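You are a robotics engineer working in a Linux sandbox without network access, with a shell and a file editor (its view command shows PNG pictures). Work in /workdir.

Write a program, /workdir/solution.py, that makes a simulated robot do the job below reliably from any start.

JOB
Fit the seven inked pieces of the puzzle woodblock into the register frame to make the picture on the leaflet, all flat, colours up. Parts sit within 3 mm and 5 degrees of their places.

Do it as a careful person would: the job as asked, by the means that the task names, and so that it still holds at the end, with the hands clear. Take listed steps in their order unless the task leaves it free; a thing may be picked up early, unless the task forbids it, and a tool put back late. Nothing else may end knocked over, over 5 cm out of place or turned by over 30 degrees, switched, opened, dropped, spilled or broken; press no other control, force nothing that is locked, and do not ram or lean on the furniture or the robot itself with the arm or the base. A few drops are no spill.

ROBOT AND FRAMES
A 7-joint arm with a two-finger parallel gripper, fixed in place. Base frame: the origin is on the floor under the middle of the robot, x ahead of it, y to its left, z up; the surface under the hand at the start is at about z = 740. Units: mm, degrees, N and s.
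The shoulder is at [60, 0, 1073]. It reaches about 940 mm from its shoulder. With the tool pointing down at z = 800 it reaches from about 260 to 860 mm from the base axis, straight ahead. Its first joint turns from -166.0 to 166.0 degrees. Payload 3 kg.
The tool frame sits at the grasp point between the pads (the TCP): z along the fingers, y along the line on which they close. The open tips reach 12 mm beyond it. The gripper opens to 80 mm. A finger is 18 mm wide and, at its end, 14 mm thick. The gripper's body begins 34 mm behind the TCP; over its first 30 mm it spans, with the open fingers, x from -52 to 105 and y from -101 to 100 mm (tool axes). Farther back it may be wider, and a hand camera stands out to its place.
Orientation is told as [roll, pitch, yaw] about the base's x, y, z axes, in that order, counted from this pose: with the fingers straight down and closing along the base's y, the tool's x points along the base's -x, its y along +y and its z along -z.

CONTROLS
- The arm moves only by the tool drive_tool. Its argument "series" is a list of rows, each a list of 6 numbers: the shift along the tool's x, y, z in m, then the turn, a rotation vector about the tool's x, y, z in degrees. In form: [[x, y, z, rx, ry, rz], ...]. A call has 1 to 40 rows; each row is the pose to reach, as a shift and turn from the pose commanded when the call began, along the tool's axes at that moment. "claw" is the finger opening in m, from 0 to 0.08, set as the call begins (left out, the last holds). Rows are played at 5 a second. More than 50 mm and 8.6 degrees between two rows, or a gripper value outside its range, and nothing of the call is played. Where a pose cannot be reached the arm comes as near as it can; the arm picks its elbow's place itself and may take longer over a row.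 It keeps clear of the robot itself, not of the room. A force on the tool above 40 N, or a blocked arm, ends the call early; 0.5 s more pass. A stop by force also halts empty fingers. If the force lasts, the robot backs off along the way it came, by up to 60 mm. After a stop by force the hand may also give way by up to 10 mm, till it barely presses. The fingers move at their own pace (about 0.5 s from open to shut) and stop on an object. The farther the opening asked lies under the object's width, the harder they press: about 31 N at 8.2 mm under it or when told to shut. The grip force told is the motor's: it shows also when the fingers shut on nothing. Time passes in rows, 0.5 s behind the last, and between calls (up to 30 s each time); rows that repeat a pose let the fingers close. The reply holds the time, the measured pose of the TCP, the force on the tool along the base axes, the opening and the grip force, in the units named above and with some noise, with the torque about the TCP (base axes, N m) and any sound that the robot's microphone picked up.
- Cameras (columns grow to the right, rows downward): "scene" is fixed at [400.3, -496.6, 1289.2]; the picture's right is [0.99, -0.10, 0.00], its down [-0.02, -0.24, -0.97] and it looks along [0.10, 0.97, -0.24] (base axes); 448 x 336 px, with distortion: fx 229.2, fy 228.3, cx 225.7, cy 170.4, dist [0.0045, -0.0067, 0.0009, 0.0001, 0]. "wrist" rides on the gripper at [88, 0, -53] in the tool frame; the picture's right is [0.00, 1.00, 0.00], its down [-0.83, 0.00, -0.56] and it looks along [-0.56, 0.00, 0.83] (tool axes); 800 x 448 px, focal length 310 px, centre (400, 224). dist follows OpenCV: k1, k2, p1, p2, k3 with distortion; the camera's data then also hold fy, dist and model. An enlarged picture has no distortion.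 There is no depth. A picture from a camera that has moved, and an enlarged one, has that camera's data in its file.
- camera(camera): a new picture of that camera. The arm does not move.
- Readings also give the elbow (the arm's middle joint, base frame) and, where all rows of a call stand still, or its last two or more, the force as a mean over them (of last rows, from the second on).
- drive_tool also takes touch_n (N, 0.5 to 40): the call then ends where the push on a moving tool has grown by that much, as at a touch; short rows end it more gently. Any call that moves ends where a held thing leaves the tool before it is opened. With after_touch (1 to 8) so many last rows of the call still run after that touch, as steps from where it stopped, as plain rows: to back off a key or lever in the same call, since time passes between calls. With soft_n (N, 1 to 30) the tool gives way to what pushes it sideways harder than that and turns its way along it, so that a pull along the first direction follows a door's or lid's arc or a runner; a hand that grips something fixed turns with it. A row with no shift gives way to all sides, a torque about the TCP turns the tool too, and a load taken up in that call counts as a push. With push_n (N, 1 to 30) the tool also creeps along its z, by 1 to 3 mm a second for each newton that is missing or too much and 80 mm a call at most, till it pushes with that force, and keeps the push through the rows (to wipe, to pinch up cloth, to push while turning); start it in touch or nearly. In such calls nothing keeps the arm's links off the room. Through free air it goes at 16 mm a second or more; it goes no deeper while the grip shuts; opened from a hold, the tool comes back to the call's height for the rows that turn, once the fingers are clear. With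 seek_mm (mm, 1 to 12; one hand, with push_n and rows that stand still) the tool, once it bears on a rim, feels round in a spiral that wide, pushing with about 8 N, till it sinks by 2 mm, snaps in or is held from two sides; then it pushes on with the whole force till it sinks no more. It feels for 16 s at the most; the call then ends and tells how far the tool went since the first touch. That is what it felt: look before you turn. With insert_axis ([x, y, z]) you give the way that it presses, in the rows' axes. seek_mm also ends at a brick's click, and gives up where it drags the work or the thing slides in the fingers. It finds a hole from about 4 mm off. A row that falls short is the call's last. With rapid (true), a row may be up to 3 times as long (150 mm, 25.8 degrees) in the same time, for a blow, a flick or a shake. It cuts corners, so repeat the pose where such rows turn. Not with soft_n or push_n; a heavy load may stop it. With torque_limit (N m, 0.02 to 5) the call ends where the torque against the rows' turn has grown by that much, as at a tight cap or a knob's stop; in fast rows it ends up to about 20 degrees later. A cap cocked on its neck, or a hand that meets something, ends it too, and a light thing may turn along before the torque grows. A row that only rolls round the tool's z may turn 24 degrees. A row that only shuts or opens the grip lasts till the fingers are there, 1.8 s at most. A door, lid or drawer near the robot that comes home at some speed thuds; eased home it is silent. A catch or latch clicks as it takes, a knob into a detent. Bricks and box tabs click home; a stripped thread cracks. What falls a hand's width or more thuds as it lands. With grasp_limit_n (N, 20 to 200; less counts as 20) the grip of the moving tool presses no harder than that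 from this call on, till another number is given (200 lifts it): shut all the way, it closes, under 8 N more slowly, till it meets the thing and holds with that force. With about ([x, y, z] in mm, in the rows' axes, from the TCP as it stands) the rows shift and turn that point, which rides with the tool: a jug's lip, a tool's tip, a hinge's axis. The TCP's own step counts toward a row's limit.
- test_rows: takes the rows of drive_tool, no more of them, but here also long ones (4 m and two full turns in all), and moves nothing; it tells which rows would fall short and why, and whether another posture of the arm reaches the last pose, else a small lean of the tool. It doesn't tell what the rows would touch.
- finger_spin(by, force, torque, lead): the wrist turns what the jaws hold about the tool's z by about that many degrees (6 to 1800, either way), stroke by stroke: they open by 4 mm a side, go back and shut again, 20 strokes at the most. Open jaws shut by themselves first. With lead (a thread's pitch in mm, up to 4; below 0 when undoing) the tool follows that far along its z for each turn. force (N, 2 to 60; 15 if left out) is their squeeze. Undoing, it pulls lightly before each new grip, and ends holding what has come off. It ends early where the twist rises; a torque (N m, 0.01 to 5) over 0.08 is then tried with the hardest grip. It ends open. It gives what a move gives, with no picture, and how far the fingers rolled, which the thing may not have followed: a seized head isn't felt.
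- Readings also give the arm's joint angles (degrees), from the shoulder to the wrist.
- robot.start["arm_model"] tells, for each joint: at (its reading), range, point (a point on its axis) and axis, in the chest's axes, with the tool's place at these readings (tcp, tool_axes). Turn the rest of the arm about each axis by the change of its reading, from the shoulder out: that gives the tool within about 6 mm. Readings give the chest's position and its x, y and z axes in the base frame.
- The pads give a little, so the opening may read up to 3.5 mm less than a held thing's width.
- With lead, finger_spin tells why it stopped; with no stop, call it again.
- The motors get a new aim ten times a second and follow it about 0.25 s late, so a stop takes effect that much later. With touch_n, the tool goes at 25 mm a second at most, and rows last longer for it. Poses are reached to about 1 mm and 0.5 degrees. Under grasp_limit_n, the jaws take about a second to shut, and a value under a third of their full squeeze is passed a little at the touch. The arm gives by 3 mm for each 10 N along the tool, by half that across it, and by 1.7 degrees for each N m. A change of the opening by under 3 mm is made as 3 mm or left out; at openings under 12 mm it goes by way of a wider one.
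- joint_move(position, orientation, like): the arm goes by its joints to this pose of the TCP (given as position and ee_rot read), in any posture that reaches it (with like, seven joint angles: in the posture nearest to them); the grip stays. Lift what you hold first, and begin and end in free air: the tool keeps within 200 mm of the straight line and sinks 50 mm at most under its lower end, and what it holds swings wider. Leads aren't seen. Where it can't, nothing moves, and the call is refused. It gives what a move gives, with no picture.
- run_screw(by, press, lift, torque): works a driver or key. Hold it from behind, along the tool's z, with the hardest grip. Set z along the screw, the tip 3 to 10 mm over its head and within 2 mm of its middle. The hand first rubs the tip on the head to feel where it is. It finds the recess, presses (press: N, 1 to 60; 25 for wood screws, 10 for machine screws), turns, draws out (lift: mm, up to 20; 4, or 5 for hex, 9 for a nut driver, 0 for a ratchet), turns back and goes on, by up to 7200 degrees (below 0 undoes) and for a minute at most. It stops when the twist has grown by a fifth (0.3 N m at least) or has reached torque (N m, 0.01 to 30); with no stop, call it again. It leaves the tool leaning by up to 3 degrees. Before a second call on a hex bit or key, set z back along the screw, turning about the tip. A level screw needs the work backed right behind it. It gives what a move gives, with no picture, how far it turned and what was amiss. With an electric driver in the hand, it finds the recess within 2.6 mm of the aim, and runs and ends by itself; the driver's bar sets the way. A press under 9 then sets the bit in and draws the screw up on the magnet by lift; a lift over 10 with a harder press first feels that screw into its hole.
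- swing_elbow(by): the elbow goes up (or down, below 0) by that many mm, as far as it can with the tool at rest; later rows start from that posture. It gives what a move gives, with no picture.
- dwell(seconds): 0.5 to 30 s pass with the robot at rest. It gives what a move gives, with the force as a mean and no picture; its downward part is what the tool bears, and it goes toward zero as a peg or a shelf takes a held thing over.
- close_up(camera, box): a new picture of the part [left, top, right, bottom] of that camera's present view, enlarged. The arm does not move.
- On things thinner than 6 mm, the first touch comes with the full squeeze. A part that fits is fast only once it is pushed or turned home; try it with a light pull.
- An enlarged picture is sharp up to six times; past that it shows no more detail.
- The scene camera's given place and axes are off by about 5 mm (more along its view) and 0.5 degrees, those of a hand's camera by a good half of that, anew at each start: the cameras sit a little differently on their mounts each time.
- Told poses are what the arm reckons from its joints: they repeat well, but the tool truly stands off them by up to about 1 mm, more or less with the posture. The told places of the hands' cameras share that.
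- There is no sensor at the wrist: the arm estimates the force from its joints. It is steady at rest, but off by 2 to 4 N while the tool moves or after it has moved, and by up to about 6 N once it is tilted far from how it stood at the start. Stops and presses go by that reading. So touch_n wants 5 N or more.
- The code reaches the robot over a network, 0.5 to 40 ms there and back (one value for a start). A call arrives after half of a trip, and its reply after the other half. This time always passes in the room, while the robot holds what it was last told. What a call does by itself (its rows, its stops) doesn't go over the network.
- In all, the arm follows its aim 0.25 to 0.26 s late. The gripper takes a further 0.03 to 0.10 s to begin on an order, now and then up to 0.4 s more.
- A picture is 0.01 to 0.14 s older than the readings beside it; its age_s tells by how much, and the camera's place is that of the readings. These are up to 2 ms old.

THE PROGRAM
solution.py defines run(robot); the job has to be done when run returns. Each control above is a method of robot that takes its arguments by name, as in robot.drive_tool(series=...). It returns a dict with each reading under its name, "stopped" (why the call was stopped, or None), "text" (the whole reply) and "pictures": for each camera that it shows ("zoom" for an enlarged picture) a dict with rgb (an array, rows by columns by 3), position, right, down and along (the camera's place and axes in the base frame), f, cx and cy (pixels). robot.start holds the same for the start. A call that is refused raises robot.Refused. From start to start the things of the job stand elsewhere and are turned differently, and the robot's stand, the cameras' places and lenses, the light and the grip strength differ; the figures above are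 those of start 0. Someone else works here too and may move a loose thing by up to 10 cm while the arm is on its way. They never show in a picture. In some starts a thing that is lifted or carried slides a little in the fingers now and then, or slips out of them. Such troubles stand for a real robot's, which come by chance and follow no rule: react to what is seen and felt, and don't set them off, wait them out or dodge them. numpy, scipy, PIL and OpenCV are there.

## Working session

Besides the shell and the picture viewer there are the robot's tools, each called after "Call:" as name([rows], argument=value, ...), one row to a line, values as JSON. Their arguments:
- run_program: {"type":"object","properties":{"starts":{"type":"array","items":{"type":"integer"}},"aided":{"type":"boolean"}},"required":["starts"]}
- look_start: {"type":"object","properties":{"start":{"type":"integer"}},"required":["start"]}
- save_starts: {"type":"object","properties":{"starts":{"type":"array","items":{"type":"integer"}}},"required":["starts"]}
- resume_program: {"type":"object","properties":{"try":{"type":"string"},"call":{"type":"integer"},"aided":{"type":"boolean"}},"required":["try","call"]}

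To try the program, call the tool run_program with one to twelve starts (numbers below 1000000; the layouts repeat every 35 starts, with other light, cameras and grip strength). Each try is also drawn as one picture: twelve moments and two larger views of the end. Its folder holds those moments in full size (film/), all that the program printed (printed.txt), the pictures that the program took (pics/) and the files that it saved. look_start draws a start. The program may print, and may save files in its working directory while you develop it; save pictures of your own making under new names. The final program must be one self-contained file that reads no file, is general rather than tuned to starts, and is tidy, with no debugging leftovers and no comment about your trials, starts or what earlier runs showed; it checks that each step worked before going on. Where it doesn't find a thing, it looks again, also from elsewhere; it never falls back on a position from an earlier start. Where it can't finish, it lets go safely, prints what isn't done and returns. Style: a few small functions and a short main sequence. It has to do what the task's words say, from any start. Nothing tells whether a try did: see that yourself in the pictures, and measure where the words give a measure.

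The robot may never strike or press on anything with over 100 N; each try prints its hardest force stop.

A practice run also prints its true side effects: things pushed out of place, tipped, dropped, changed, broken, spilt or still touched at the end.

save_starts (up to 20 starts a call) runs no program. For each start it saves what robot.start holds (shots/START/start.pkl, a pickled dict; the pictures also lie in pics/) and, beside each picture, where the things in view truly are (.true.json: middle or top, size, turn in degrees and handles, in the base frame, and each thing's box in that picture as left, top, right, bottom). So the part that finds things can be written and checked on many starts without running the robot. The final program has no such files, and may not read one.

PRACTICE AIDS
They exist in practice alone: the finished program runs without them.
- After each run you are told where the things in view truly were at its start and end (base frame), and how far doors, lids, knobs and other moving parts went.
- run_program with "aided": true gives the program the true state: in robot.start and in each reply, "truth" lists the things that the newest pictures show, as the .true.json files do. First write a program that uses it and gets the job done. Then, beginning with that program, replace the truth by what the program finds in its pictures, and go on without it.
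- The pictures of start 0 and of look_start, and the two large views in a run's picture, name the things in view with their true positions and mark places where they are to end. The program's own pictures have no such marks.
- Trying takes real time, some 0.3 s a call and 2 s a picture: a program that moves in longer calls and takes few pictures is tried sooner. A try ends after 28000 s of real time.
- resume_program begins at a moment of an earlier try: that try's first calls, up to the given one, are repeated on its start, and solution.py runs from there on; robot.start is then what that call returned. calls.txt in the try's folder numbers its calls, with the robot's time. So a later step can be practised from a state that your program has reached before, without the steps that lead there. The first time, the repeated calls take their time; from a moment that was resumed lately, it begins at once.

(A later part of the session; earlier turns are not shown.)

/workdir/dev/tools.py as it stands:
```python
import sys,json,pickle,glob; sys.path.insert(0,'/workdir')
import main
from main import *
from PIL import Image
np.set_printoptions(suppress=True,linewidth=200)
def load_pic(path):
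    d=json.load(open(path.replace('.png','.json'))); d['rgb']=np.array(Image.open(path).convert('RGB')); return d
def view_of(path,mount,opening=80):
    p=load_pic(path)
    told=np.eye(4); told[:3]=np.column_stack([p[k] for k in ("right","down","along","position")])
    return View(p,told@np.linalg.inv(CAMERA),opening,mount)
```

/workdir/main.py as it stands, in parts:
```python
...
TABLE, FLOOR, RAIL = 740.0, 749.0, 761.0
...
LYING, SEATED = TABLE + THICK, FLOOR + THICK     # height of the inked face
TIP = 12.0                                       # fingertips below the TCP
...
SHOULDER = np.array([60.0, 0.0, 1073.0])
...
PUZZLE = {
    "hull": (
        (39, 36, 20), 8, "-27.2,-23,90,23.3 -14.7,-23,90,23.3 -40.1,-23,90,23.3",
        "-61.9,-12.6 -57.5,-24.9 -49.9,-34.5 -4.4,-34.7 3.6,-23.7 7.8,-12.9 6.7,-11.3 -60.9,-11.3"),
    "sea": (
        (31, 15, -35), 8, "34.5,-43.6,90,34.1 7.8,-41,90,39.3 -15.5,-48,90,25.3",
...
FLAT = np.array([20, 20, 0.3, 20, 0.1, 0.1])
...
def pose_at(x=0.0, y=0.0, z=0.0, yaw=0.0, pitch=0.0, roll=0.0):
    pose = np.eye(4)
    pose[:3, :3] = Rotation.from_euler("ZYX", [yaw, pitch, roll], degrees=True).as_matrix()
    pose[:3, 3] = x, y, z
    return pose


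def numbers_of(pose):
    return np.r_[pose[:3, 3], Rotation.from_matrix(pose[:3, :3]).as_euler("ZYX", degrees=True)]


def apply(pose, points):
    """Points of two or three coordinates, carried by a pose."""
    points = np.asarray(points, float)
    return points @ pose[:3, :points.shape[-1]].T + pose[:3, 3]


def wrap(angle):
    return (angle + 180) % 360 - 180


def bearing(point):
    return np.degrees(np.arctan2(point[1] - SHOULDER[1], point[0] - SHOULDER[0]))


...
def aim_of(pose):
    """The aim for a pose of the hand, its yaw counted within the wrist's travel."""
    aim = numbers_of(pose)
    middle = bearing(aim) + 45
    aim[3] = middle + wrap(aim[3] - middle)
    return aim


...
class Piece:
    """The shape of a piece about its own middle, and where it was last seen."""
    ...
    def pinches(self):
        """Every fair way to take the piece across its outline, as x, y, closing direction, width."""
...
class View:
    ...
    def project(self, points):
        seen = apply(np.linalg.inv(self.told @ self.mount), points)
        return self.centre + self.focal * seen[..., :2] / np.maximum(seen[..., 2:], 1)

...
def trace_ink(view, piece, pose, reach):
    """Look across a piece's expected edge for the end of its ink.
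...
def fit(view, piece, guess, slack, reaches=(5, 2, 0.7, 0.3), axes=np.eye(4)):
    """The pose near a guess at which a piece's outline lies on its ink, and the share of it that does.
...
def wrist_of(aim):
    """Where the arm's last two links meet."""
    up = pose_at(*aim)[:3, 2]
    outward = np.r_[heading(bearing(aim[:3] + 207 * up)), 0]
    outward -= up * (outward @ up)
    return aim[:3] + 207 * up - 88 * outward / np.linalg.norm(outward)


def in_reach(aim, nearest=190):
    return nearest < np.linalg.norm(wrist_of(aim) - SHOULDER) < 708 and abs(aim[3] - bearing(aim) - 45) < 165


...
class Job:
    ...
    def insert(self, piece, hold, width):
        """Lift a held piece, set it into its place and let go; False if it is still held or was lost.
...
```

```bash
cd /workdir && tail -60 runs/017_start25/log.txt | cut -c1-200; echo; tail -40 runs/017_start2/log.txt | cut -c1-200; ls runs/017_start2 runs/017_start2/pics | head -80
```

```text
LOCATED sun [631.18, -120.02, 772.31, -88.25, 0.02, 0.04] offset [-0.18, -0.34, 0.06, 0.28, 0.02, 0.04] t 357.1
  ELBOW [316.9, 19.9, 1272.8] [685.2, 255.58, 888.15, 22.23, 0.0, 0.0]
  elbow now [312.0, 32.9, 1278.0] [0.5, 0.02, 0.45, 0.07, 0.3, 0.2]
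   fit cloud sight 1.0 share 0.99 rms 0.28 shift [0.93, 0.16, 0.21, -0.23, -0.36, -0.55]
   fit cloud sight 1.0 share 0.99 rms 0.31 shift [0.01, -0.1, 0.25, 0.22, -0.02, -0.02]
LOCATED cloud [716.77, 268.88, 763.35, 41.57, -0.02, -0.02] offset [-281.44, 90.35, -8.9, 130.11, -0.02, -0.02] t 362.6
  grip 0.0 (0, 90)
  ELBOW [356.1, 27.9, 1208.0] [704.0, 284.36, 814.34, 101.57, 0.01, -0.03]
  elbow now [323.7, 107.1, 1231.9] [-0.0, 0.14, 0.36, -0.07, -0.01, 0.23]
   fit cloud sight 1.0 share 0.99 rms 0.29 shift [0.42, -0.37, -0.02, 0.22, 0.19, 0.08]
   fit cloud sight 1.0 share 0.99 rms 0.31 shift [0.01, 0.02, 0.2, -0.01, 0.03, 0.02]
   settled 1 [-0.32, 0.37, 0.1, 0.22, 0.11, 0.17]
  take cloud True 49.4 49.9 29.7 [-0.32, 0.27, -0.3, 0.22, 0.11, 0.17]
   fit cloud sight 0.79 share 0.94 rms 0.63 shift [-0.66, 0.25, -0.15, -0.01, -2.32, -0.23]
  hold [1.27, 20.5, 6.12, 60.02, 2.32, 0.23]
   fit hull sight 0.73 share 1.0 rms 0.27 shift [-0.68, 0.51, 0.29, 0.15, -0.04, 0.01]
   fit sea sight 0.58 share 1.0 rms 0.43 shift [-0.36, 0.32, 0.24, -0.06, -0.03, 0.03]
   fit sail sight 0.35 share 1.0 rms 0.16 shift [-0.07, 0.44, 0.0, 0.11, 0.0, -0.02]
   fit sky sight 0.75 share 1.0 rms 0.33 shift [-0.13, 0.45, 0.16, 0.07, -0.05, 0.02]
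   fit sun sight 1.0 share 1.0 rms 0.36 shift [-0.56, 0.5, 0.23, 0.18, -0.0, -0.01]
  shift 769.1 [-2.6, 1.63] 2.01
   settled 4 [-0.03, -0.12, -0.18, -0.08, 0.08, -0.03]
   lower [0.17, 0.28, 0.02, -0.18, 0.08, -0.03] [-0.8, -1.3, 0.3]
   lower [-0.16, 0.32, -0.12, -0.08, 0.08, -0.13] [-1.4, -1.8, 1.7]
   fit cloud sight 1.0 share 1.0 rms 0.25 shift [-0.16, -1.01, 0.59, 0.25, -0.03, -0.4]
   fit cloud sight 1.0 share 1.0 rms 0.33 shift [-0.23, 0.5, 0.07, -0.12, 0.01, -0.02]
   fit hull sight 1.0 share 1.0 rms 0.27 shift [0.87, -1.03, 0.65, -0.6, -0.03, 0.18]
   fit hull sight 1.0 share 1.0 rms 0.53 shift [-0.02, 0.36, 0.58, 0.05, 0.01, 0.04]
   fit sea sight 1.0 share 0.99 rms 0.34 shift [0.4, -0.45, -0.14, 0.08, 0.09, 0.57]
   fit sea sight 1.0 share 0.99 rms 0.42 shift [-0.04, -0.04, 0.0, -0.01, 0.0, 0.05]
   fit headland sight 1.0 share 0.99 rms 0.51 shift [-0.15, -0.36, 0.52, -0.01, 0.04, -0.03]
   fit headland sight 1.0 share 0.74 rms 0.59 shift [0.58, 0.98, 0.42, -1.05, -0.01, 0.04]
   fit sail sight 1.0 share 1.0 rms 0.14 shift [0.03, -1.12, 0.81, -0.11, 0.02, -0.26]
   fit sail sight 1.0 share 1.0 rms 0.24 shift [-0.01, 0.46, 0.34, -0.06, 0.01, -0.01]
   fit sky sight 1.0 share 1.0 rms 0.29 shift [0.13, -0.58, -0.03, -0.06, 0.05, 0.09]
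   fit sky sight 1.0 share 1.0 rms 0.33 shift [0.0, 0.03, 0.13, -0.0, 0.0, 0.03]
   fit sun sight 1.0 share 1.0 rms 0.19 shift [0.35, -1.12, 0.47, 0.14, 0.43, 0.09]
   fit sun sight 1.0 share 1.0 rms 0.34 shift [0.23, 0.5, 0.29, -0.22, 0.01, 0.04]
LOCATED cloud [633.12, -14.39, 772.17, -88.4, 0.01, -0.02] offset [-0.39, -0.51, -0.08, 0.13, 0.01, -0.02] t 404.0
   fit hull sight 1.0 share 1.0 rms 0.29 shift [0.05, -0.25, 0.63, 0.02, 0.03, 0.16]
   fit hull sight 1.0 share 1.0 rms 0.5 shift [-0.03, 0.34, 0.57, -0.02, 0.01, 0.04]
   fit sea sight 1.0 share 0.99 rms 0.36 shift [0.07, 0.14, -0.07, 0.02, 0.09, 0.57]
   fit sea sight 1.0 share 1.0 rms 0.4 shift [-0.06, -0.04, -0.01, -0.02, 0.0, 0.05]
   fit headland sight 1.0 share 0.99 rms 0.53 shift [-0.01, 0.09, 0.02, -0.02, -0.01, 0.02]
   fit headland sight 1.0 share 0.75 rms 0.58 shift [0.59, 0.99, 0.42, -1.01, -0.01, 0.05]
   fit sail sight 1.0 share 1.0 rms 0.17 shift [0.03, -0.37, 0.56, 0.06, 0.03, -0.25]
   fit sail sight 1.0 share 1.0 rms 0.23 shift [-0.01, 0.45, 0.36, -0.05, 0.01, -0.0]
   fit sky sight 1.0 share 1.0 rms 0.29 shift [0.01, 0.09, -0.01, 0.01, 0.02, 0.13]
   fit sky sight 1.0 share 1.0 rms 0.33 shift [-0.0, 0.01, 0.13, 0.0, 0.0, 0.04]
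   fit sun sight 1.0 share 1.0 rms 0.15 shift [-0.2, -0.4, 0.6, 0.15, 0.44, 0.17]
   fit sun sight 1.0 share 1.0 rms 0.32 shift [0.2, 0.46, 0.32, -0.22, 0.01, 0.05]
   fit cloud sight 1.0 share 1.0 rms 0.26 shift [0.22, -0.38, 0.62, 0.11, -0.05, -0.35]
   fit cloud sight 1.0 share 1.0 rms 0.31 shift [-0.21, 0.47, 0.06, -0.11, 0.01, -0.02]
END hull True [0.41, -0.93, 0.41, -0.17, 0.01, 0.04]
END sea True [-0.01, -0.19, -0.16, 0.04, 0.0, 0.05]
END headland False [-0.49, -1.92, 2.29, 1.31, 1.76, 1.64]
END sail True [0.32, -1.43, 0.2, -0.23, 0.01, -0.0]
END sky True [0.58, -0.31, -0.03, -0.05, 0.0, 0.04]
END sun True [-0.16, -0.39, 0.17, 0.31, 0.01, 0.05]
END cloud True [-0.38, -0.42, -0.09, 0.13, 0.01, -0.02]

   fit hull sight 1.0 share 0.89 rms 0.54 shift [0.8, -2.01, 3.52, -1.43, -1.95, 0.58]
   fit sea sight 1.0 share 1.0 rms 0.31 shift [-0.04, -0.3, 0.26, -0.12, -0.13, 0.65]
   fit sea sight 1.0 share 1.0 rms 0.45 shift [0.09, 0.01, 0.31, 0.07, -0.03, 0.06]
   fit headland sight 1.0 share 0.98 rms 0.24 shift [0.31, -0.75, 0.47, 0.19, 0.47, 0.65]
   fit headland sight 1.0 share 0.96 rms 0.42 shift [0.0, 0.26, 0.6, -0.18, -0.01, 0.06]
   fit sail sight 1.0 share 1.0 rms 0.2 shift [0.34, -0.71, 0.79, 0.15, -0.01, -0.03]
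   fit sail sight 1.0 share 1.0 rms 0.31 shift [-0.18, 0.38, 0.51, -0.01, 0.03, 0.06]
   fit sky sight 1.0 share 1.0 rms 0.26 shift [0.86, -0.62, 0.17, 0.01, -0.09, 0.29]
   fit sky sight 1.0 share 0.99 rms 0.39 shift [0.02, 0.15, 0.54, 0.05, -0.02, 0.08]
LOCATED sun [620.53, 174.9, 772.67, -84.89, -0.01, 0.07] offset [0.82, 1.03, 0.43, 0.24, -0.01, 0.07] t 366.6
   fit cloud sight 1.0 share 0.98 rms 0.27 shift [-1.89, 2.25, 2.29, -0.46, -0.57, -0.18]
   fit cloud sight 1.0 share 0.99 rms 0.44 shift [1.11, -0.91, 0.12, -0.04, -0.02, -0.02]
LOCATED cloud [669.48, 633.83, 763.22, 84.52, -0.02, -0.02] offset [-346.96, 83.99, -9.02, 169.65, -0.02, -0.02] t 371.9
   fit hull sight 1.0 share 0.91 rms 0.49 shift [-0.16, 0.18, -0.45, 0.06, 0.27, 0.05]
   search hull 763.1 0.74 576.22 245.35 276
   fit hull sight 1.0 share 0.93 rms 0.46 shift [3.31, -6.88, 12.0, -1.36, -1.62, 0.76]
   fit hull sight 1.0 share 0.81 rms 0.53 shift [-0.9, 1.21, 0.39, 0.56, 0.02, 0.03]
   search hull 772.1 0.8 571.42 242.15 276
   fit hull sight 1.0 share 0.92 rms 0.51 shift [0.65, -1.8, 3.04, -1.36, -1.66, 0.67]
   search hull 777.1 0.79 568.22 240.55 276
   fit hull sight 1.0 share 0.91 rms 0.5 shift [-0.6, 1.53, -1.93, -1.37, -1.69, 0.62]
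   search hull 795.2 0.65 560.22 235.75 270
   fit hull sight 1.0 share 0.91 rms 0.5 shift [-5.52, 9.43, -19.94, 4.59, -1.73, 0.64]
   fit sea sight 1.0 share 1.0 rms 0.31 shift [-0.09, 0.03, -0.08, -0.04, -0.03, 0.8]
   fit sea sight 1.0 share 1.0 rms 0.49 shift [0.03, -0.02, 0.27, 0.03, -0.03, 0.07]
   fit headland sight 1.0 share 0.99 rms 0.28 shift [-0.06, -0.27, 0.42, 0.23, 0.53, 0.55]
   fit headland sight 1.0 share 0.98 rms 0.4 shift [-0.01, 0.26, 0.57, -0.23, -0.01, 0.06]
   fit sail sight 1.0 share 1.0 rms 0.21 shift [0.17, -0.51, 0.65, 0.0, -0.17, -0.05]
   fit sail sight 1.0 share 1.0 rms 0.3 shift [-0.22, 0.48, 0.49, 0.01, 0.02, 0.06]
   fit sky sight 1.0 share 1.0 rms 0.27 shift [-0.08, -0.15, 0.08, -0.05, -0.05, 0.27]
   fit sky sight 1.0 share 1.0 rms 0.36 shift [0.01, 0.11, 0.5, 0.06, -0.01, 0.07]
   fit sun sight 1.0 share 1.0 rms 0.22 shift [-0.12, -0.55, 0.63, -0.21, -0.11, 0.18]
   fit sun sight 1.0 share 1.0 rms 0.42 shift [0.04, 0.51, 0.55, 0.17, -0.01, 0.07]
END hull False [0.2, -1.29, 2.85, -0.23, -1.62, 0.76]
END sea True [-0.61, -0.12, 0.12, -0.1, -0.03, 0.07]
END headland True [-0.84, -0.97, 0.43, -0.01, -0.01, 0.06]
END sail True [0.09, 0.11, 0.35, -0.6, 0.02, 0.06]
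END sky True [0.43, 0.48, 0.36, 0.07, -0.01, 0.07]
END sun True [0.74, 0.99, 0.41, 0.2, -0.01, 0.07]
END cloud False [-346.96, 83.99, -9.02, 169.65, -0.02, -0.02]
runs/017_start2:
calls.txt
film
film.png
log.txt
pics
printed.txt
solution.py

runs/017_start2/pics:
000_scene.json
000_scene.png
000_wrist.json
000_wrist.png
003_wrist.json
003_wrist.png
007_wrist.json
007_wrist.png
010_wrist.json
010_wrist.png
014_wrist.json
014_wrist.png
017_wrist.json
017_wrist.png
021_wrist.json
021_wrist.png
025_zoom.json
025_zoom.png
027_zoom.json
027_zoom.png
030_zoom.json
030_zoom.png
033_zoom.json
033_zoom.png
035_zoom.json
035_zoom.png
039_wrist.json
039_wrist.png
043_zoom.json
043_zoom.png
050_zoom.json
050_zoom.png
051_wrist.json
051_wrist.png
068_zoom.json
068_zoom.png
071_wrist.json
071_wrist.png
075_zoom.json
075_zoom.png
084_zoom.json
084_zoom.png
085_wrist.json
085_wrist.png
098_zoom.json
098_zoom.png
102_wrist.json
102_wrist.png
105_zoom.json
105_zoom.png
114_zoom.json
114_zoom.png
115_wrist.json
115_wrist.png
135_zoom.json
135_zoom.png
145_zoom.json
145_zoom.png
155_zoom.json
155_zoom.png
159_wrist.json
159_wrist.png
162_zoom.json
162_zoom.png
170_zoom.json
170_zoom.png
171_wrist.json
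171_wrist.png
184_zoom.json
184_zoom.png
```

```bash
cd /workdir && grep -n "FRAME\|calibrate" runs/017_start25/log.txt runs/017_start2/log.txt | cut -c1-220; ls runs/017_start25/pics | tail -4; ls runs/017_start2/pics | tail -4; tail -5 runs/017_start25/calls.txt; cat runs/017_start25/printed.txt
```

```text
runs/017_start25/log.txt:2:calibrate [-0.9, -1.57, 0.06, 1.48, 0.01, -1.5, 3.31, 0.01, 0.01, 0.12] rms 0.05 0.08
runs/017_start25/log.txt:5:calibrate [0.94, -1.6, 0.05, -0.02, -0.96, -2.38, 2.56, -0.02, -0.07, 0.17] rms 0.16 0.36
runs/017_start25/log.txt:6:calibrate [0.03, 0.0, 0.05, 0.0, -1.08, -2.35, 2.53, -0.01, -0.05, 0.17] rms 0.15 0.34
runs/017_start25/log.txt:14:FRAME [609.99, -77.92, 761.15, -88.54, 0.0, 0.0] LEAFLET [773.9, -165.24, 740.0, -97.52, 0.0, 0.0]
runs/017_start2/log.txt:2:calibrate [2.8, 0.49, 0.06, -1.19, -0.05, -1.51, 3.36, 0.03, 0.07, 0.11] rms 0.05 0.07
runs/017_start2/log.txt:5:calibrate [-1.62, 2.34, 0.04, 0.04, 0.67, 0.71, 4.15, -0.09, -0.09, 0.03] rms 0.17 0.3
runs/017_start2/log.txt:6:calibrate [-0.0, 0.0, 0.04, 0.03, 0.76, 0.62, 4.12, -0.1, -0.11, 0.01] rms 0.16 0.35
runs/017_start2/log.txt:14:FRAME [595.42, 216.55, 761.14, -85.13, 0.0, 0.0] LEAFLET [824.9, 234.23, 740.0, -85.19, 0.0, 0.0]
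279_zoom.json
279_zoom.png
282_zoom.json
282_zoom.png
255_wrist.json
255_wrist.png
258_zoom.json
258_zoom.png
241 404.0 s drive_tool
242 404.0 s close_up
243 406.3 s drive_tool
244 407.0 s drive_tool
245 407.0 s close_up
hull:0.4,-0.9,-0.2 sea:-0.0,-0.2,0.0 headland:NO sail:0.3,-1.4,-0.2 sky:0.6,-0.3,-0.1 sun:-0.2,-0.4,0.3 cloud:-0.4,-0.4,0.1
```

```bash
cd /workdir && cat > dev/ov.py <<'EOF'
import sys; sys.path.insert(0,'/workdir/dev')
from tools import *
main.log=lambda *a: print(*[np.round(t,2).tolist() if isinstance(t,(np.ndarray,float)) else t for t in a])
def overlay(path,mount,frame,names,out,poses=None):
    v=view_of(path,mount); img=np.nan_to_num(v.rgb).astype(np.uint8); k=2
    img=cv2.resize(img,None,fx=k,fy=k,interpolation=cv2.INTER_CUBIC)
    for n in names:
        p=Piece(n); g=frame@pose_at(*p.home,SEATED-RAIL)
        pose,share=fit(v,p,g,FLAT)
        print(n,share,numbers_of(np.linalg.inv(g)@pose).round(2))
        px,ac,s,f=trace_ink(v,p,pose,0.7)
        for q in v.project(apply(pose,p.edge)): cv2.circle(img,tuple(np.round((q+.5)*k-.5).astype(int)),1,(255,255,255),-1)
        for q in px[f]: cv2.circle(img,tuple(np.round((q+.5)*k-.5).astype(int)),1,(255,0,255),-1)
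    Image.fromarray(img).save(out); print(img.shape)
if __name__=='__main__':
    overlay('runs/017_start25/pics/282_zoom.png',pose_at(-1.08,-2.35,2.53,-.01,-.05,.17),pose_at(609.99,-77.92,761.15,-88.54),['headland','hull'],'dev/v.png')
    overlay('runs/017_start2/pics/258_zoom.png',pose_at(0.76,0.62,4.12,-.1,-.11,.01),pose_at(595.42,216.55,761.14,-85.13),['headland','hull'],'dev/v2.png')
EOF
python dev/ov.py
```

```text
   fit headland sight 1.0 share 0.77 rms 0.65 shift [0.02, -0.96, 0.39, 0.33, -0.0, 0.04]
headland 0.7741935483870968 [ 0.02 -0.96  0.39  0.33 -0.    0.04]
   fit hull sight 1.0 share 1.0 rms 0.47 shift [0.42, -0.98, 0.51, -0.16, 0.01, 0.03]
hull 1.0 [ 0.42 -0.98  0.51 -0.16  0.01  0.03]
(896, 1600, 3)
   fit headland sight 1.0 share 0.98 rms 0.37 shift [-0.86, -1.04, 0.51, -0.0, -0.0, 0.06]
headland 0.9815668202764977 [-0.86 -1.04  0.51 -0.   -0.    0.06]
   fit hull sight 1.0 share 0.81 rms 0.5 shift [-0.66, -0.15, 0.35, 0.34, 0.01, 0.03]
hull 0.8128654970760234 [-0.66 -0.15  0.35  0.34  0.01  0.03]
(896, 1600, 3)
```

View /workdir/dev/v.png

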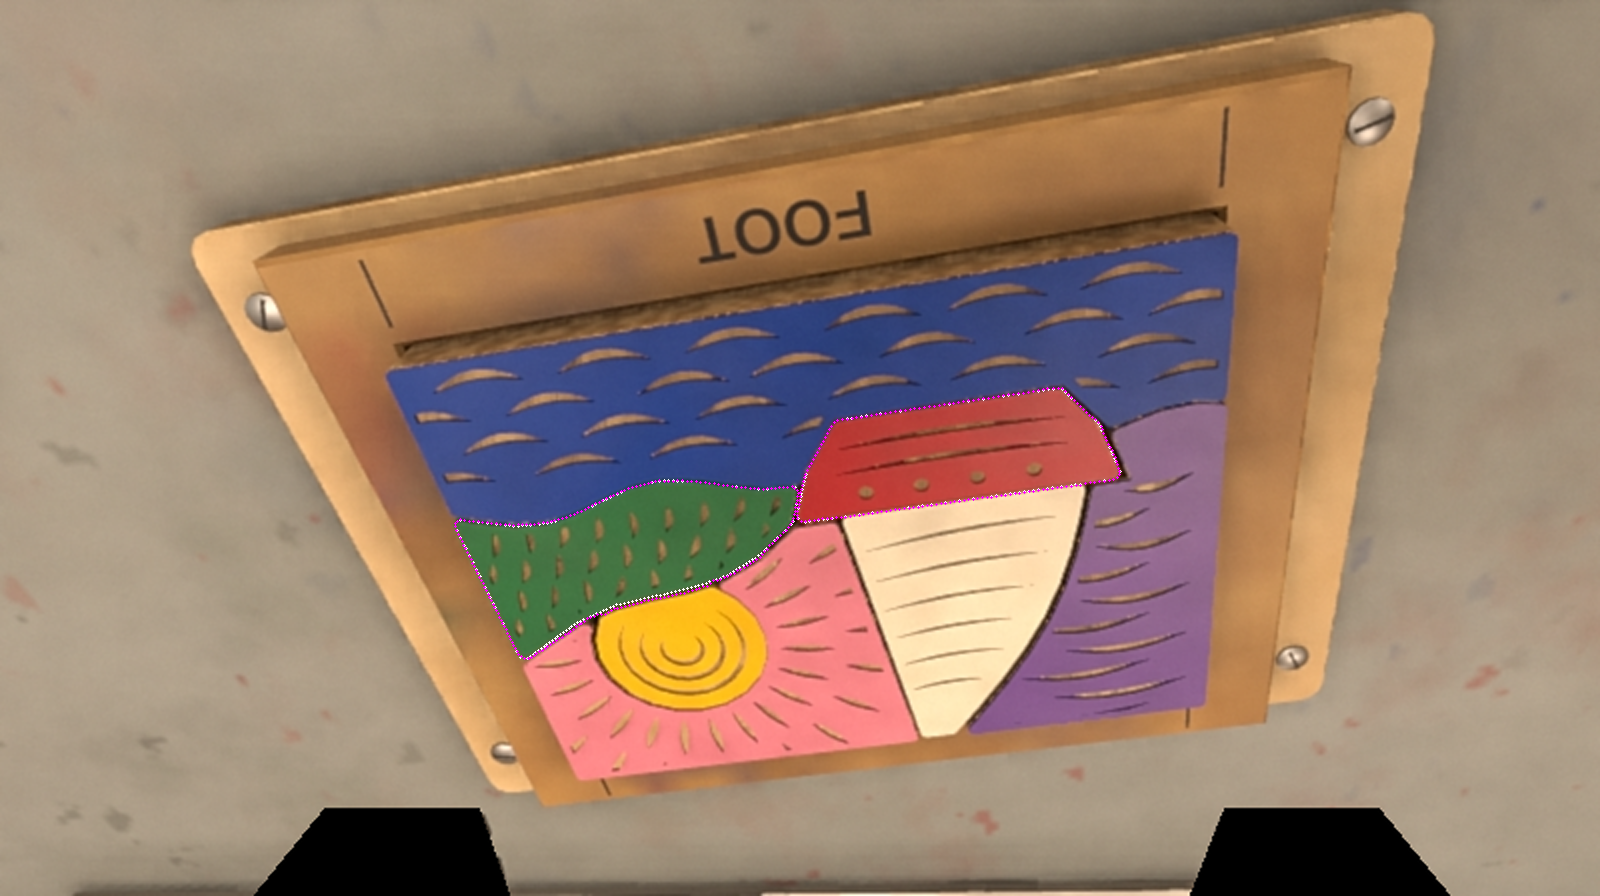

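```bash
cd /workdir && cat dev/grips.py | head -60; ls shots/2 shots/2/pics; python - <<'EOF'
import json,glob
for f in glob.glob('/workdir/shots/2/pics/*.true.json'):
    print(f); d=json.load(open(f)); print(json.dumps(d)[:2500])
EOF
```

```text
from tools import *
S=float(sys.argv[1]) if len(sys.argv)>1 else 1
im=np.full((860,1140,3),255,np.uint8); px=lambda p:np.round(np.asarray(p)[...,:2]*[6,-6]+[570,430]).astype(np.int32)
for v in range(-90,91,10):
    cv2.line(im,px((v,-70)),px((v,70)),(225,)*3); cv2.line(im,px((-95,v)),px((95,v)),(225,)*3)
    cv2.putText(im,str(v),px((v-2,-69)),0,.4,(0,0,0)); cv2.putText(im,str(v),px((-94,v)),0,.4,(0,0,0))
for n,(ink,o,g) in PUZZLE.items():
    o=np.array([i.split(',') for i in o.split()],float)*S
    f=lambda v:('%.1f'%v).replace('.0','')
    print(n,' '.join(f(x)+','+f(y) for x,y in o))
    g=np.array([i.split(',') for i in g.split()],float)*[S,S,1,S]
    print('   ',' '.join(','.join(f(v) for v in r) for r in g),'com',(Piece(n).home*S).round(1))
    cv2.polylines(im,[px(o)],True,(0,0,0)); cv2.circle(im,px(Piece(n).home*S),4,(255,0,0),-1)
    for k,(x,y,d,w) in enumerate(g):
        for s in(-1,1):
            p=px(apply(pose_at(x,y,0,d),[(s*w/2,-9),(s*w/2,9)])); cv2.line(im,p[0],p[1],(0,0,255) if k==0 else (0,160,0),2)
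cv2.imwrite('/tmp/g.png',im)
shots/2:
pics
start.pkl

shots/2/pics:
000_scene.json
000_scene.png
000_scene.true.json
000_wrist.json
000_wrist.png
000_wrist.true.json
/workdir/shots/2/pics/000_wrist.true.json
{"time_s": 0.0, "things": [{"name": "sea piece", "centre": [720.0, -43.0, 752.0], "size": [165.0, 39.0, 23.0], "yaw": -6.0, "tilt": 0, "foot_top_z": [740.0, 763.0], "box": [254, 248, 292, 327]}, {"name": "hull piece", "centre": [422.0, 218.0, 752.0], "size": [70.0, 23.0, 23.0], "yaw": -17.0, "tilt": 0, "foot_top_z": [740.0, 763.0], "box": [424, 86, 462, 148]}, {"name": "sail piece", "centre": [387.0, 103.0, 752.0], "size": [53.0, 71.0, 23.0], "yaw": -26.0, "tilt": 0, "foot_top_z": [740.0, 763.0], "box": [301, 43, 367, 113]}, {"name": "headland piece", "centre": [478.0, 553.0, 752.0], "size": [76.0, 43.0, 23.0], "yaw": -121.0, "tilt": 0, "foot_top_z": [740.0, 763.0], "box": [656, 132, 730, 176]}, {"name": "sun piece", "centre": [828.0, -151.0, 752.0], "size": [41.0, 37.0, 23.0], "yaw": 44.0, "tilt": 0, "foot_top_z": [740.0, 763.0]}, {"name": "sky piece", "centre": [611.0, 414.0, 752.0], "size": [93.0, 71.0, 23.0], "yaw": 35.0, "tilt": 0, "foot_top_z": [740.0, 763.0], "box": [525, 207, 593, 268]}, {"name": "cloud piece", "centre": [677.0, 644.0, 752.0], "size": [60.0, 87.0, 23.0], "yaw": 85.0, "tilt": 0, "foot_top_z": [740.0, 763.0], "box": [649, 249, 725, 298]}]}
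/workdir/shots/2/pics/000_scene.true.json
{"time_s": 0.0, "things": [{"name": "sea piece", "centre": [720.0, -43.0, 752.0], "size": [165.0, 39.0, 23.0], "yaw": -6.0, "tilt": 0, "foot_top_z": [740.0, 763.0], "box": [251, 228, 282, 246]}, {"name": "hull piece", "centre": [422.0, 218.0, 752.0], "size": [70.0, 23.0, 23.0], "yaw": -17.0, "tilt": 0, "foot_top_z": [740.0, 763.0], "box": [179, 226, 194, 234]}, {"name": "sail piece", "centre": [387.0, 103.0, 752.0], "size": [53.0, 71.0, 23.0], "yaw": -26.0, "tilt": 0, "foot_top_z": [740.0, 763.0], "box": [185, 238, 197, 254]}, {"name": "headland piece", "centre": [478.0, 553.0, 752.0], "size": [76.0, 43.0, 23.0], "yaw": -121.0, "tilt": 0, "foot_top_z": [740.0, 763.0], "box": [168, 196, 174, 205]}, {"name": "sun piece", "centre": [828.0, -151.0, 752.0], "size": [41.0, 37.0, 23.0], "yaw": 44.0, "tilt": 0, "foot_top_z": [740.0, 763.0], "box": [295, 235, 303, 244]}, {"name": "sky piece", "centre": [611.0, 414.0, 752.0], "size": [93.0, 71.0, 23.0], "yaw": 35.0, "tilt": 0, "foot_top_z": [740.0, 763.0], "box": [192, 197, 205, 209]}, {"name": "cloud piece", "centre": [677.0, 644.0, 752.0], "size": [60.0, 87.0, 23.0], "yaw": 85.0, "tilt": 0, "foot_top_z": [740.0, 763.0], "box": [186, 186, 200, 191]}]}
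```

```bash
cd /workdir && cat dev/stats.py | head -60; cat dev/test_survey.py | head -60; cat runs/017_start2/printed.txt
```

```text
__name__='x'
exec(open('/workdir/dev/ba_frame.py').read())
import glob
A=pickle.load(open('/workdir/dev/assem.pkl','rb'))
poly={}
for n,c in A.items():
    c=ndi.gaussian_filter1d(c,1.0,axis=0,mode='wrap')
    k=np.argmax(-c[:,0]-c[:,1]); c=np.roll(c,-k,0)
    p=cv2.approxPolyDP(c.astype(np.float32),.13,True)[:,0]; poly[n]=p
    m=cv2.moments(p); print(n,len(p),'com',round(m['m10']/m['m00'],1),round(m['m01']/m['m00'],1),'area',round(m['m00']))
    print('   ',' '.join(f'{x:.1f},{y:.1f}' for x,y in p))
pickle.dump(poly,open('/workdir/dev/poly.pkl','wb'))
S={n:[] for n in list(A)+['table']}
for f in sorted(glob.glob('/workdir/runs/*/survey.pkl')):
    for p,tr in pickle.load(open(f,'rb')):
        for t in tr:
            n=t['name'].split()[0]
            if n not in A: continue
            c=A[n]-(A[n].min(0)+A[n].max(0))/2; a=np.radians(t['yaw']); c=c@np.array([[np.cos(a),np.sin(a)],[-np.sin(a),np.cos(a)]])+t['centre'][:2]
            uv=project(p,np.c_[c,np.full(len(c),763)])
            if (uv<10).any() or (uv>[790,300]).any(): continue
            m=cv2.fillPoly(np.zeros((448,800),np.uint8),[uv.astype(np.int32)],1)
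            ring=cv2.dilate(m,np.ones((81,81)))&~cv2.dilate(m,np.ones((41,41))); m=cv2.erode(m,np.ones((3,3)))
            if m.sum()<20: continue
            px=p['rgb'][ring>0].astype(float); px=px[np.ptp(px,axis=1)<.25*px.max(1)]
            tab=np.median(px,0); ink=np.median(p['rgb'][m>0],0); S['table'].append(tab)
            S[n].append(cv2.cvtColor(np.float32([[np.clip(ink/tab*.5,0,1)]]),cv2.COLOR_RGB2Lab)[0,0])
for n,v in S.items(): print(n,len(v),*[np.round(np.percentile(v,q,axis=0)) for q in (0,5,50,95,100)])
import sys,glob,pickle,time; sys.path.insert(0,'/workdir')
import numpy as np, solution as S
S.log=lambda *a:None
for f in sorted(glob.glob('/workdir/runs/*/survey.pkl')):
    d=pickle.load(open(f,'rb')); views=[]; T={}
    for p,tr in d:
        told=np.eye(4); told[:3]=np.column_stack([p[k] for k in ("right","down","along","position")])
        views.append(S.View(p,told@np.linalg.inv(S.CAMERA),80,np.eye(4)))
        for t in tr: T[t['name'].split()[0]]=t
    t0=time.time()
    cells=S.grid((450,0),900,4); L=S.top_views(views,cells,756); sc=S.likeness(L,S.WOOD)-S.likeness(L,S.GREY)
    c,x,y,yaw=S.match(sc,cells,S.rectangle(*S.PLATE),16,range(0,180,3))
    sc[np.linalg.norm(cells-(x,y),axis=-1)<150]=0; c2=S.match(sc,cells,S.rectangle(*S.PLATE),16,range(0,180,3))[0]
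    out=[]; S.log=lambda *a:out.append(a)
    fr=[S.pose_at(x,y,761,yaw+k) for k in (0,180)]; lf=[S.find_leaflet(views,q) for q in fr]; k=int(out[1][1]>out[0][1])
    print(f.split('/')[3],'frame %.2f (next %.2f)'%(c,c2),x,y,yaw,'leaflet %.2f (other %.2f)'%(out[k][1],out[1-k][1]),np.round(out[k][2:],1),None if lf[k] is None else np.round(S.apply(lf[k],[0,96.5])),T.get('leaflet',{}).get('centre'))
    class J: pass
    j=J(); j.arm=J(); j.arm.mount=np.eye(4); j.leaflet=lf[k]; j.frame=fr[k]; P=[S.Piece(n) for n in S.PUZZLE]; out.clear()
    if lf[k] is None: continue
    S.Job.spot_pieces(j,views,P); s=''
    for p,o in zip(P,out):
        t=T[p.name]
        if p.pose is None: s+=f' {p.name} NONE {o[3]:.2f}'; continue
        c=S.apply(p.pose,(p.outline.min(0)+p.outline.max(0))/2)
        s+=f" {p.name} {o[3]:.2f} {np.hypot(*(c[:2]-t['centre'][:2])):.0f}mm {S.wrap(o[6]-t['yaw']):.0f}d"
    print('    ',s,'%.0fs'%(time.time()-t0))
hull:NO sea:-0.6,-0.1,-0.1 headland:-0.8,-1.0,-0.0 sail:0.1,0.1,-0.6 sky:0.4,0.5,0.1 sun:0.7,1.0,0.2 cloud:NO
```

```bash
cd /workdir && cat > dev/far.py <<'EOF'
import sys; sys.path.insert(0,'/workdir/dev')
from tools import *
main.log=lambda *a:None
def truth(s):
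    T={}
    for f in glob.glob(f'/workdir/shots/{s}/pics/*.true.json'):
        for t in json.load(open(f))['things']: T[t['name']]=t
    return T
def pose_of(p,t):
    c=(p.outline.min(0)+p.outline.max(0))/2
    return pose_at(*t['centre'][:2],LYING,t['yaw'])@pose_at(*-c)
if __name__=='__main__':
  P={n:Piece(n) for n in PUZZLE}
  names=set()
  for s in range(35):
    T=truth(s); names|=set(T)
    miss=[n for n in P if n+' piece' not in T]
    out=[]
    for n,p in P.items():
        if n in miss: continue
        pose=pose_of(p,T[n+' piece'])
        ok=any(in_reach(aim_of(pose@pose_at(x,y,TIP-p.bite,d+f))) for x,y,d,w in p.grips for f in (-90,90))
        if ok: continue
        best=None
        for lean in (0,15,25,35,42,50):
            c=[(np.linalg.norm(wrist_of(aim_of(pose@pose_at(x,y,-2,d+f,sg*lean)))-SHOULDER),x,y,d,w) for x,y,d,w in p.pinches() for f in (-90,90) for sg in (1,)]
            best=min(c)
            if best[0]<708: break
        out.append(f'{n} R={np.hypot(*(pose[:2,3]-SHOULDER[:2])):.0f} relyaw={wrap(numbers_of(pose)[3]-bearing(pose[:3,3])):.0f} lean={lean} {np.round(best)}')
    print(s,'missing',miss if miss else '',*out,sep=' | ')
  print(names)
EOF
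python dev/far.py
```

```text
0 | missing |  | sun R=799 relyaw=-143 lean=0 [708.  15.   1.  90.  35.]
1 | missing |  | sky R=841 relyaw=46 lean=25 [700. -34. -10.  90.  71.] | sun R=798 relyaw=-118 lean=0 [706.   3. -12.  15.  41.]
2 | missing |  | cloud R=879 relyaw=39 lean=50 [710.   9.  27.  15.  64.]
3 | missing | 
4 | missing | 
5 | missing |  | sail R=857 relyaw=-88 lean=25 [687.  -3. -22.   0.  53.]
6 | missing | 
7 | missing |  | sail R=813 relyaw=-144 lean=15 [685.  -2. -14.  30.  59.]
8 | missing | 
9 | missing | ['cloud']
10 | missing | ['hull', 'headland', 'cloud'] | sky R=836 relyaw=86 lean=35 [699. -22. -24. 165.  39.]
11 | missing |  | sail R=803 relyaw=-131 lean=15 [669.  -2. -22.  15.  53.]
12 | missing | 
13 | missing |  | cloud R=880 relyaw=-65 lean=25 [688. -10. -45. 165.  26.]
14 | missing | ['headland', 'sky', 'cloud']
15 | missing | 
16 | missing |  | cloud R=876 relyaw=100 lean=25 [696.   9.  31. 165.  58.]
17 | missing | 
18 | missing | 
19 | missing |  | sun R=811 relyaw=80 lean=15 [680.  -5.   8.  30.  41.]
20 | missing | ['cloud'] | sky R=818 relyaw=150 lean=0 [699.  43.   4. 105.  49.]
21 | missing |  | cloud R=806 relyaw=-1 lean=15 [694.   0.  15. 135.  55.]
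22 | missing | 
23 | missing | ['headland', 'sky', 'cloud'] | sail R=817 relyaw=-82 lean=15 [671.  -3. -22.   0.  53.]
24 | missing | 
25 | missing | 
26 | missing | ['headland', 'cloud']
27 | missing |  | sun R=820 relyaw=-28 lean=15 [687. -10.  -1. 105.  36.]
28 | missing | 
29 | missing |  | sky R=822 relyaw=106 lean=15 [707.  43.   4. 105.  49.]
30 | missing |  | cloud R=815 relyaw=19 lean=25 [699.   9.  27.  15.  64.]
31 | missing |  | hull R=805 relyaw=97 lean=15 [673.  -0.   8. 165.  67.]
32 | missing | 
33 | missing | ['headland']
34 | missing | 
{'hull piece', 'headland piece', 'sky piece', 'cloud piece', 'leaflet', 'sun piece', 'sea piece', 'sail piece', 'relief ink tin'}
```

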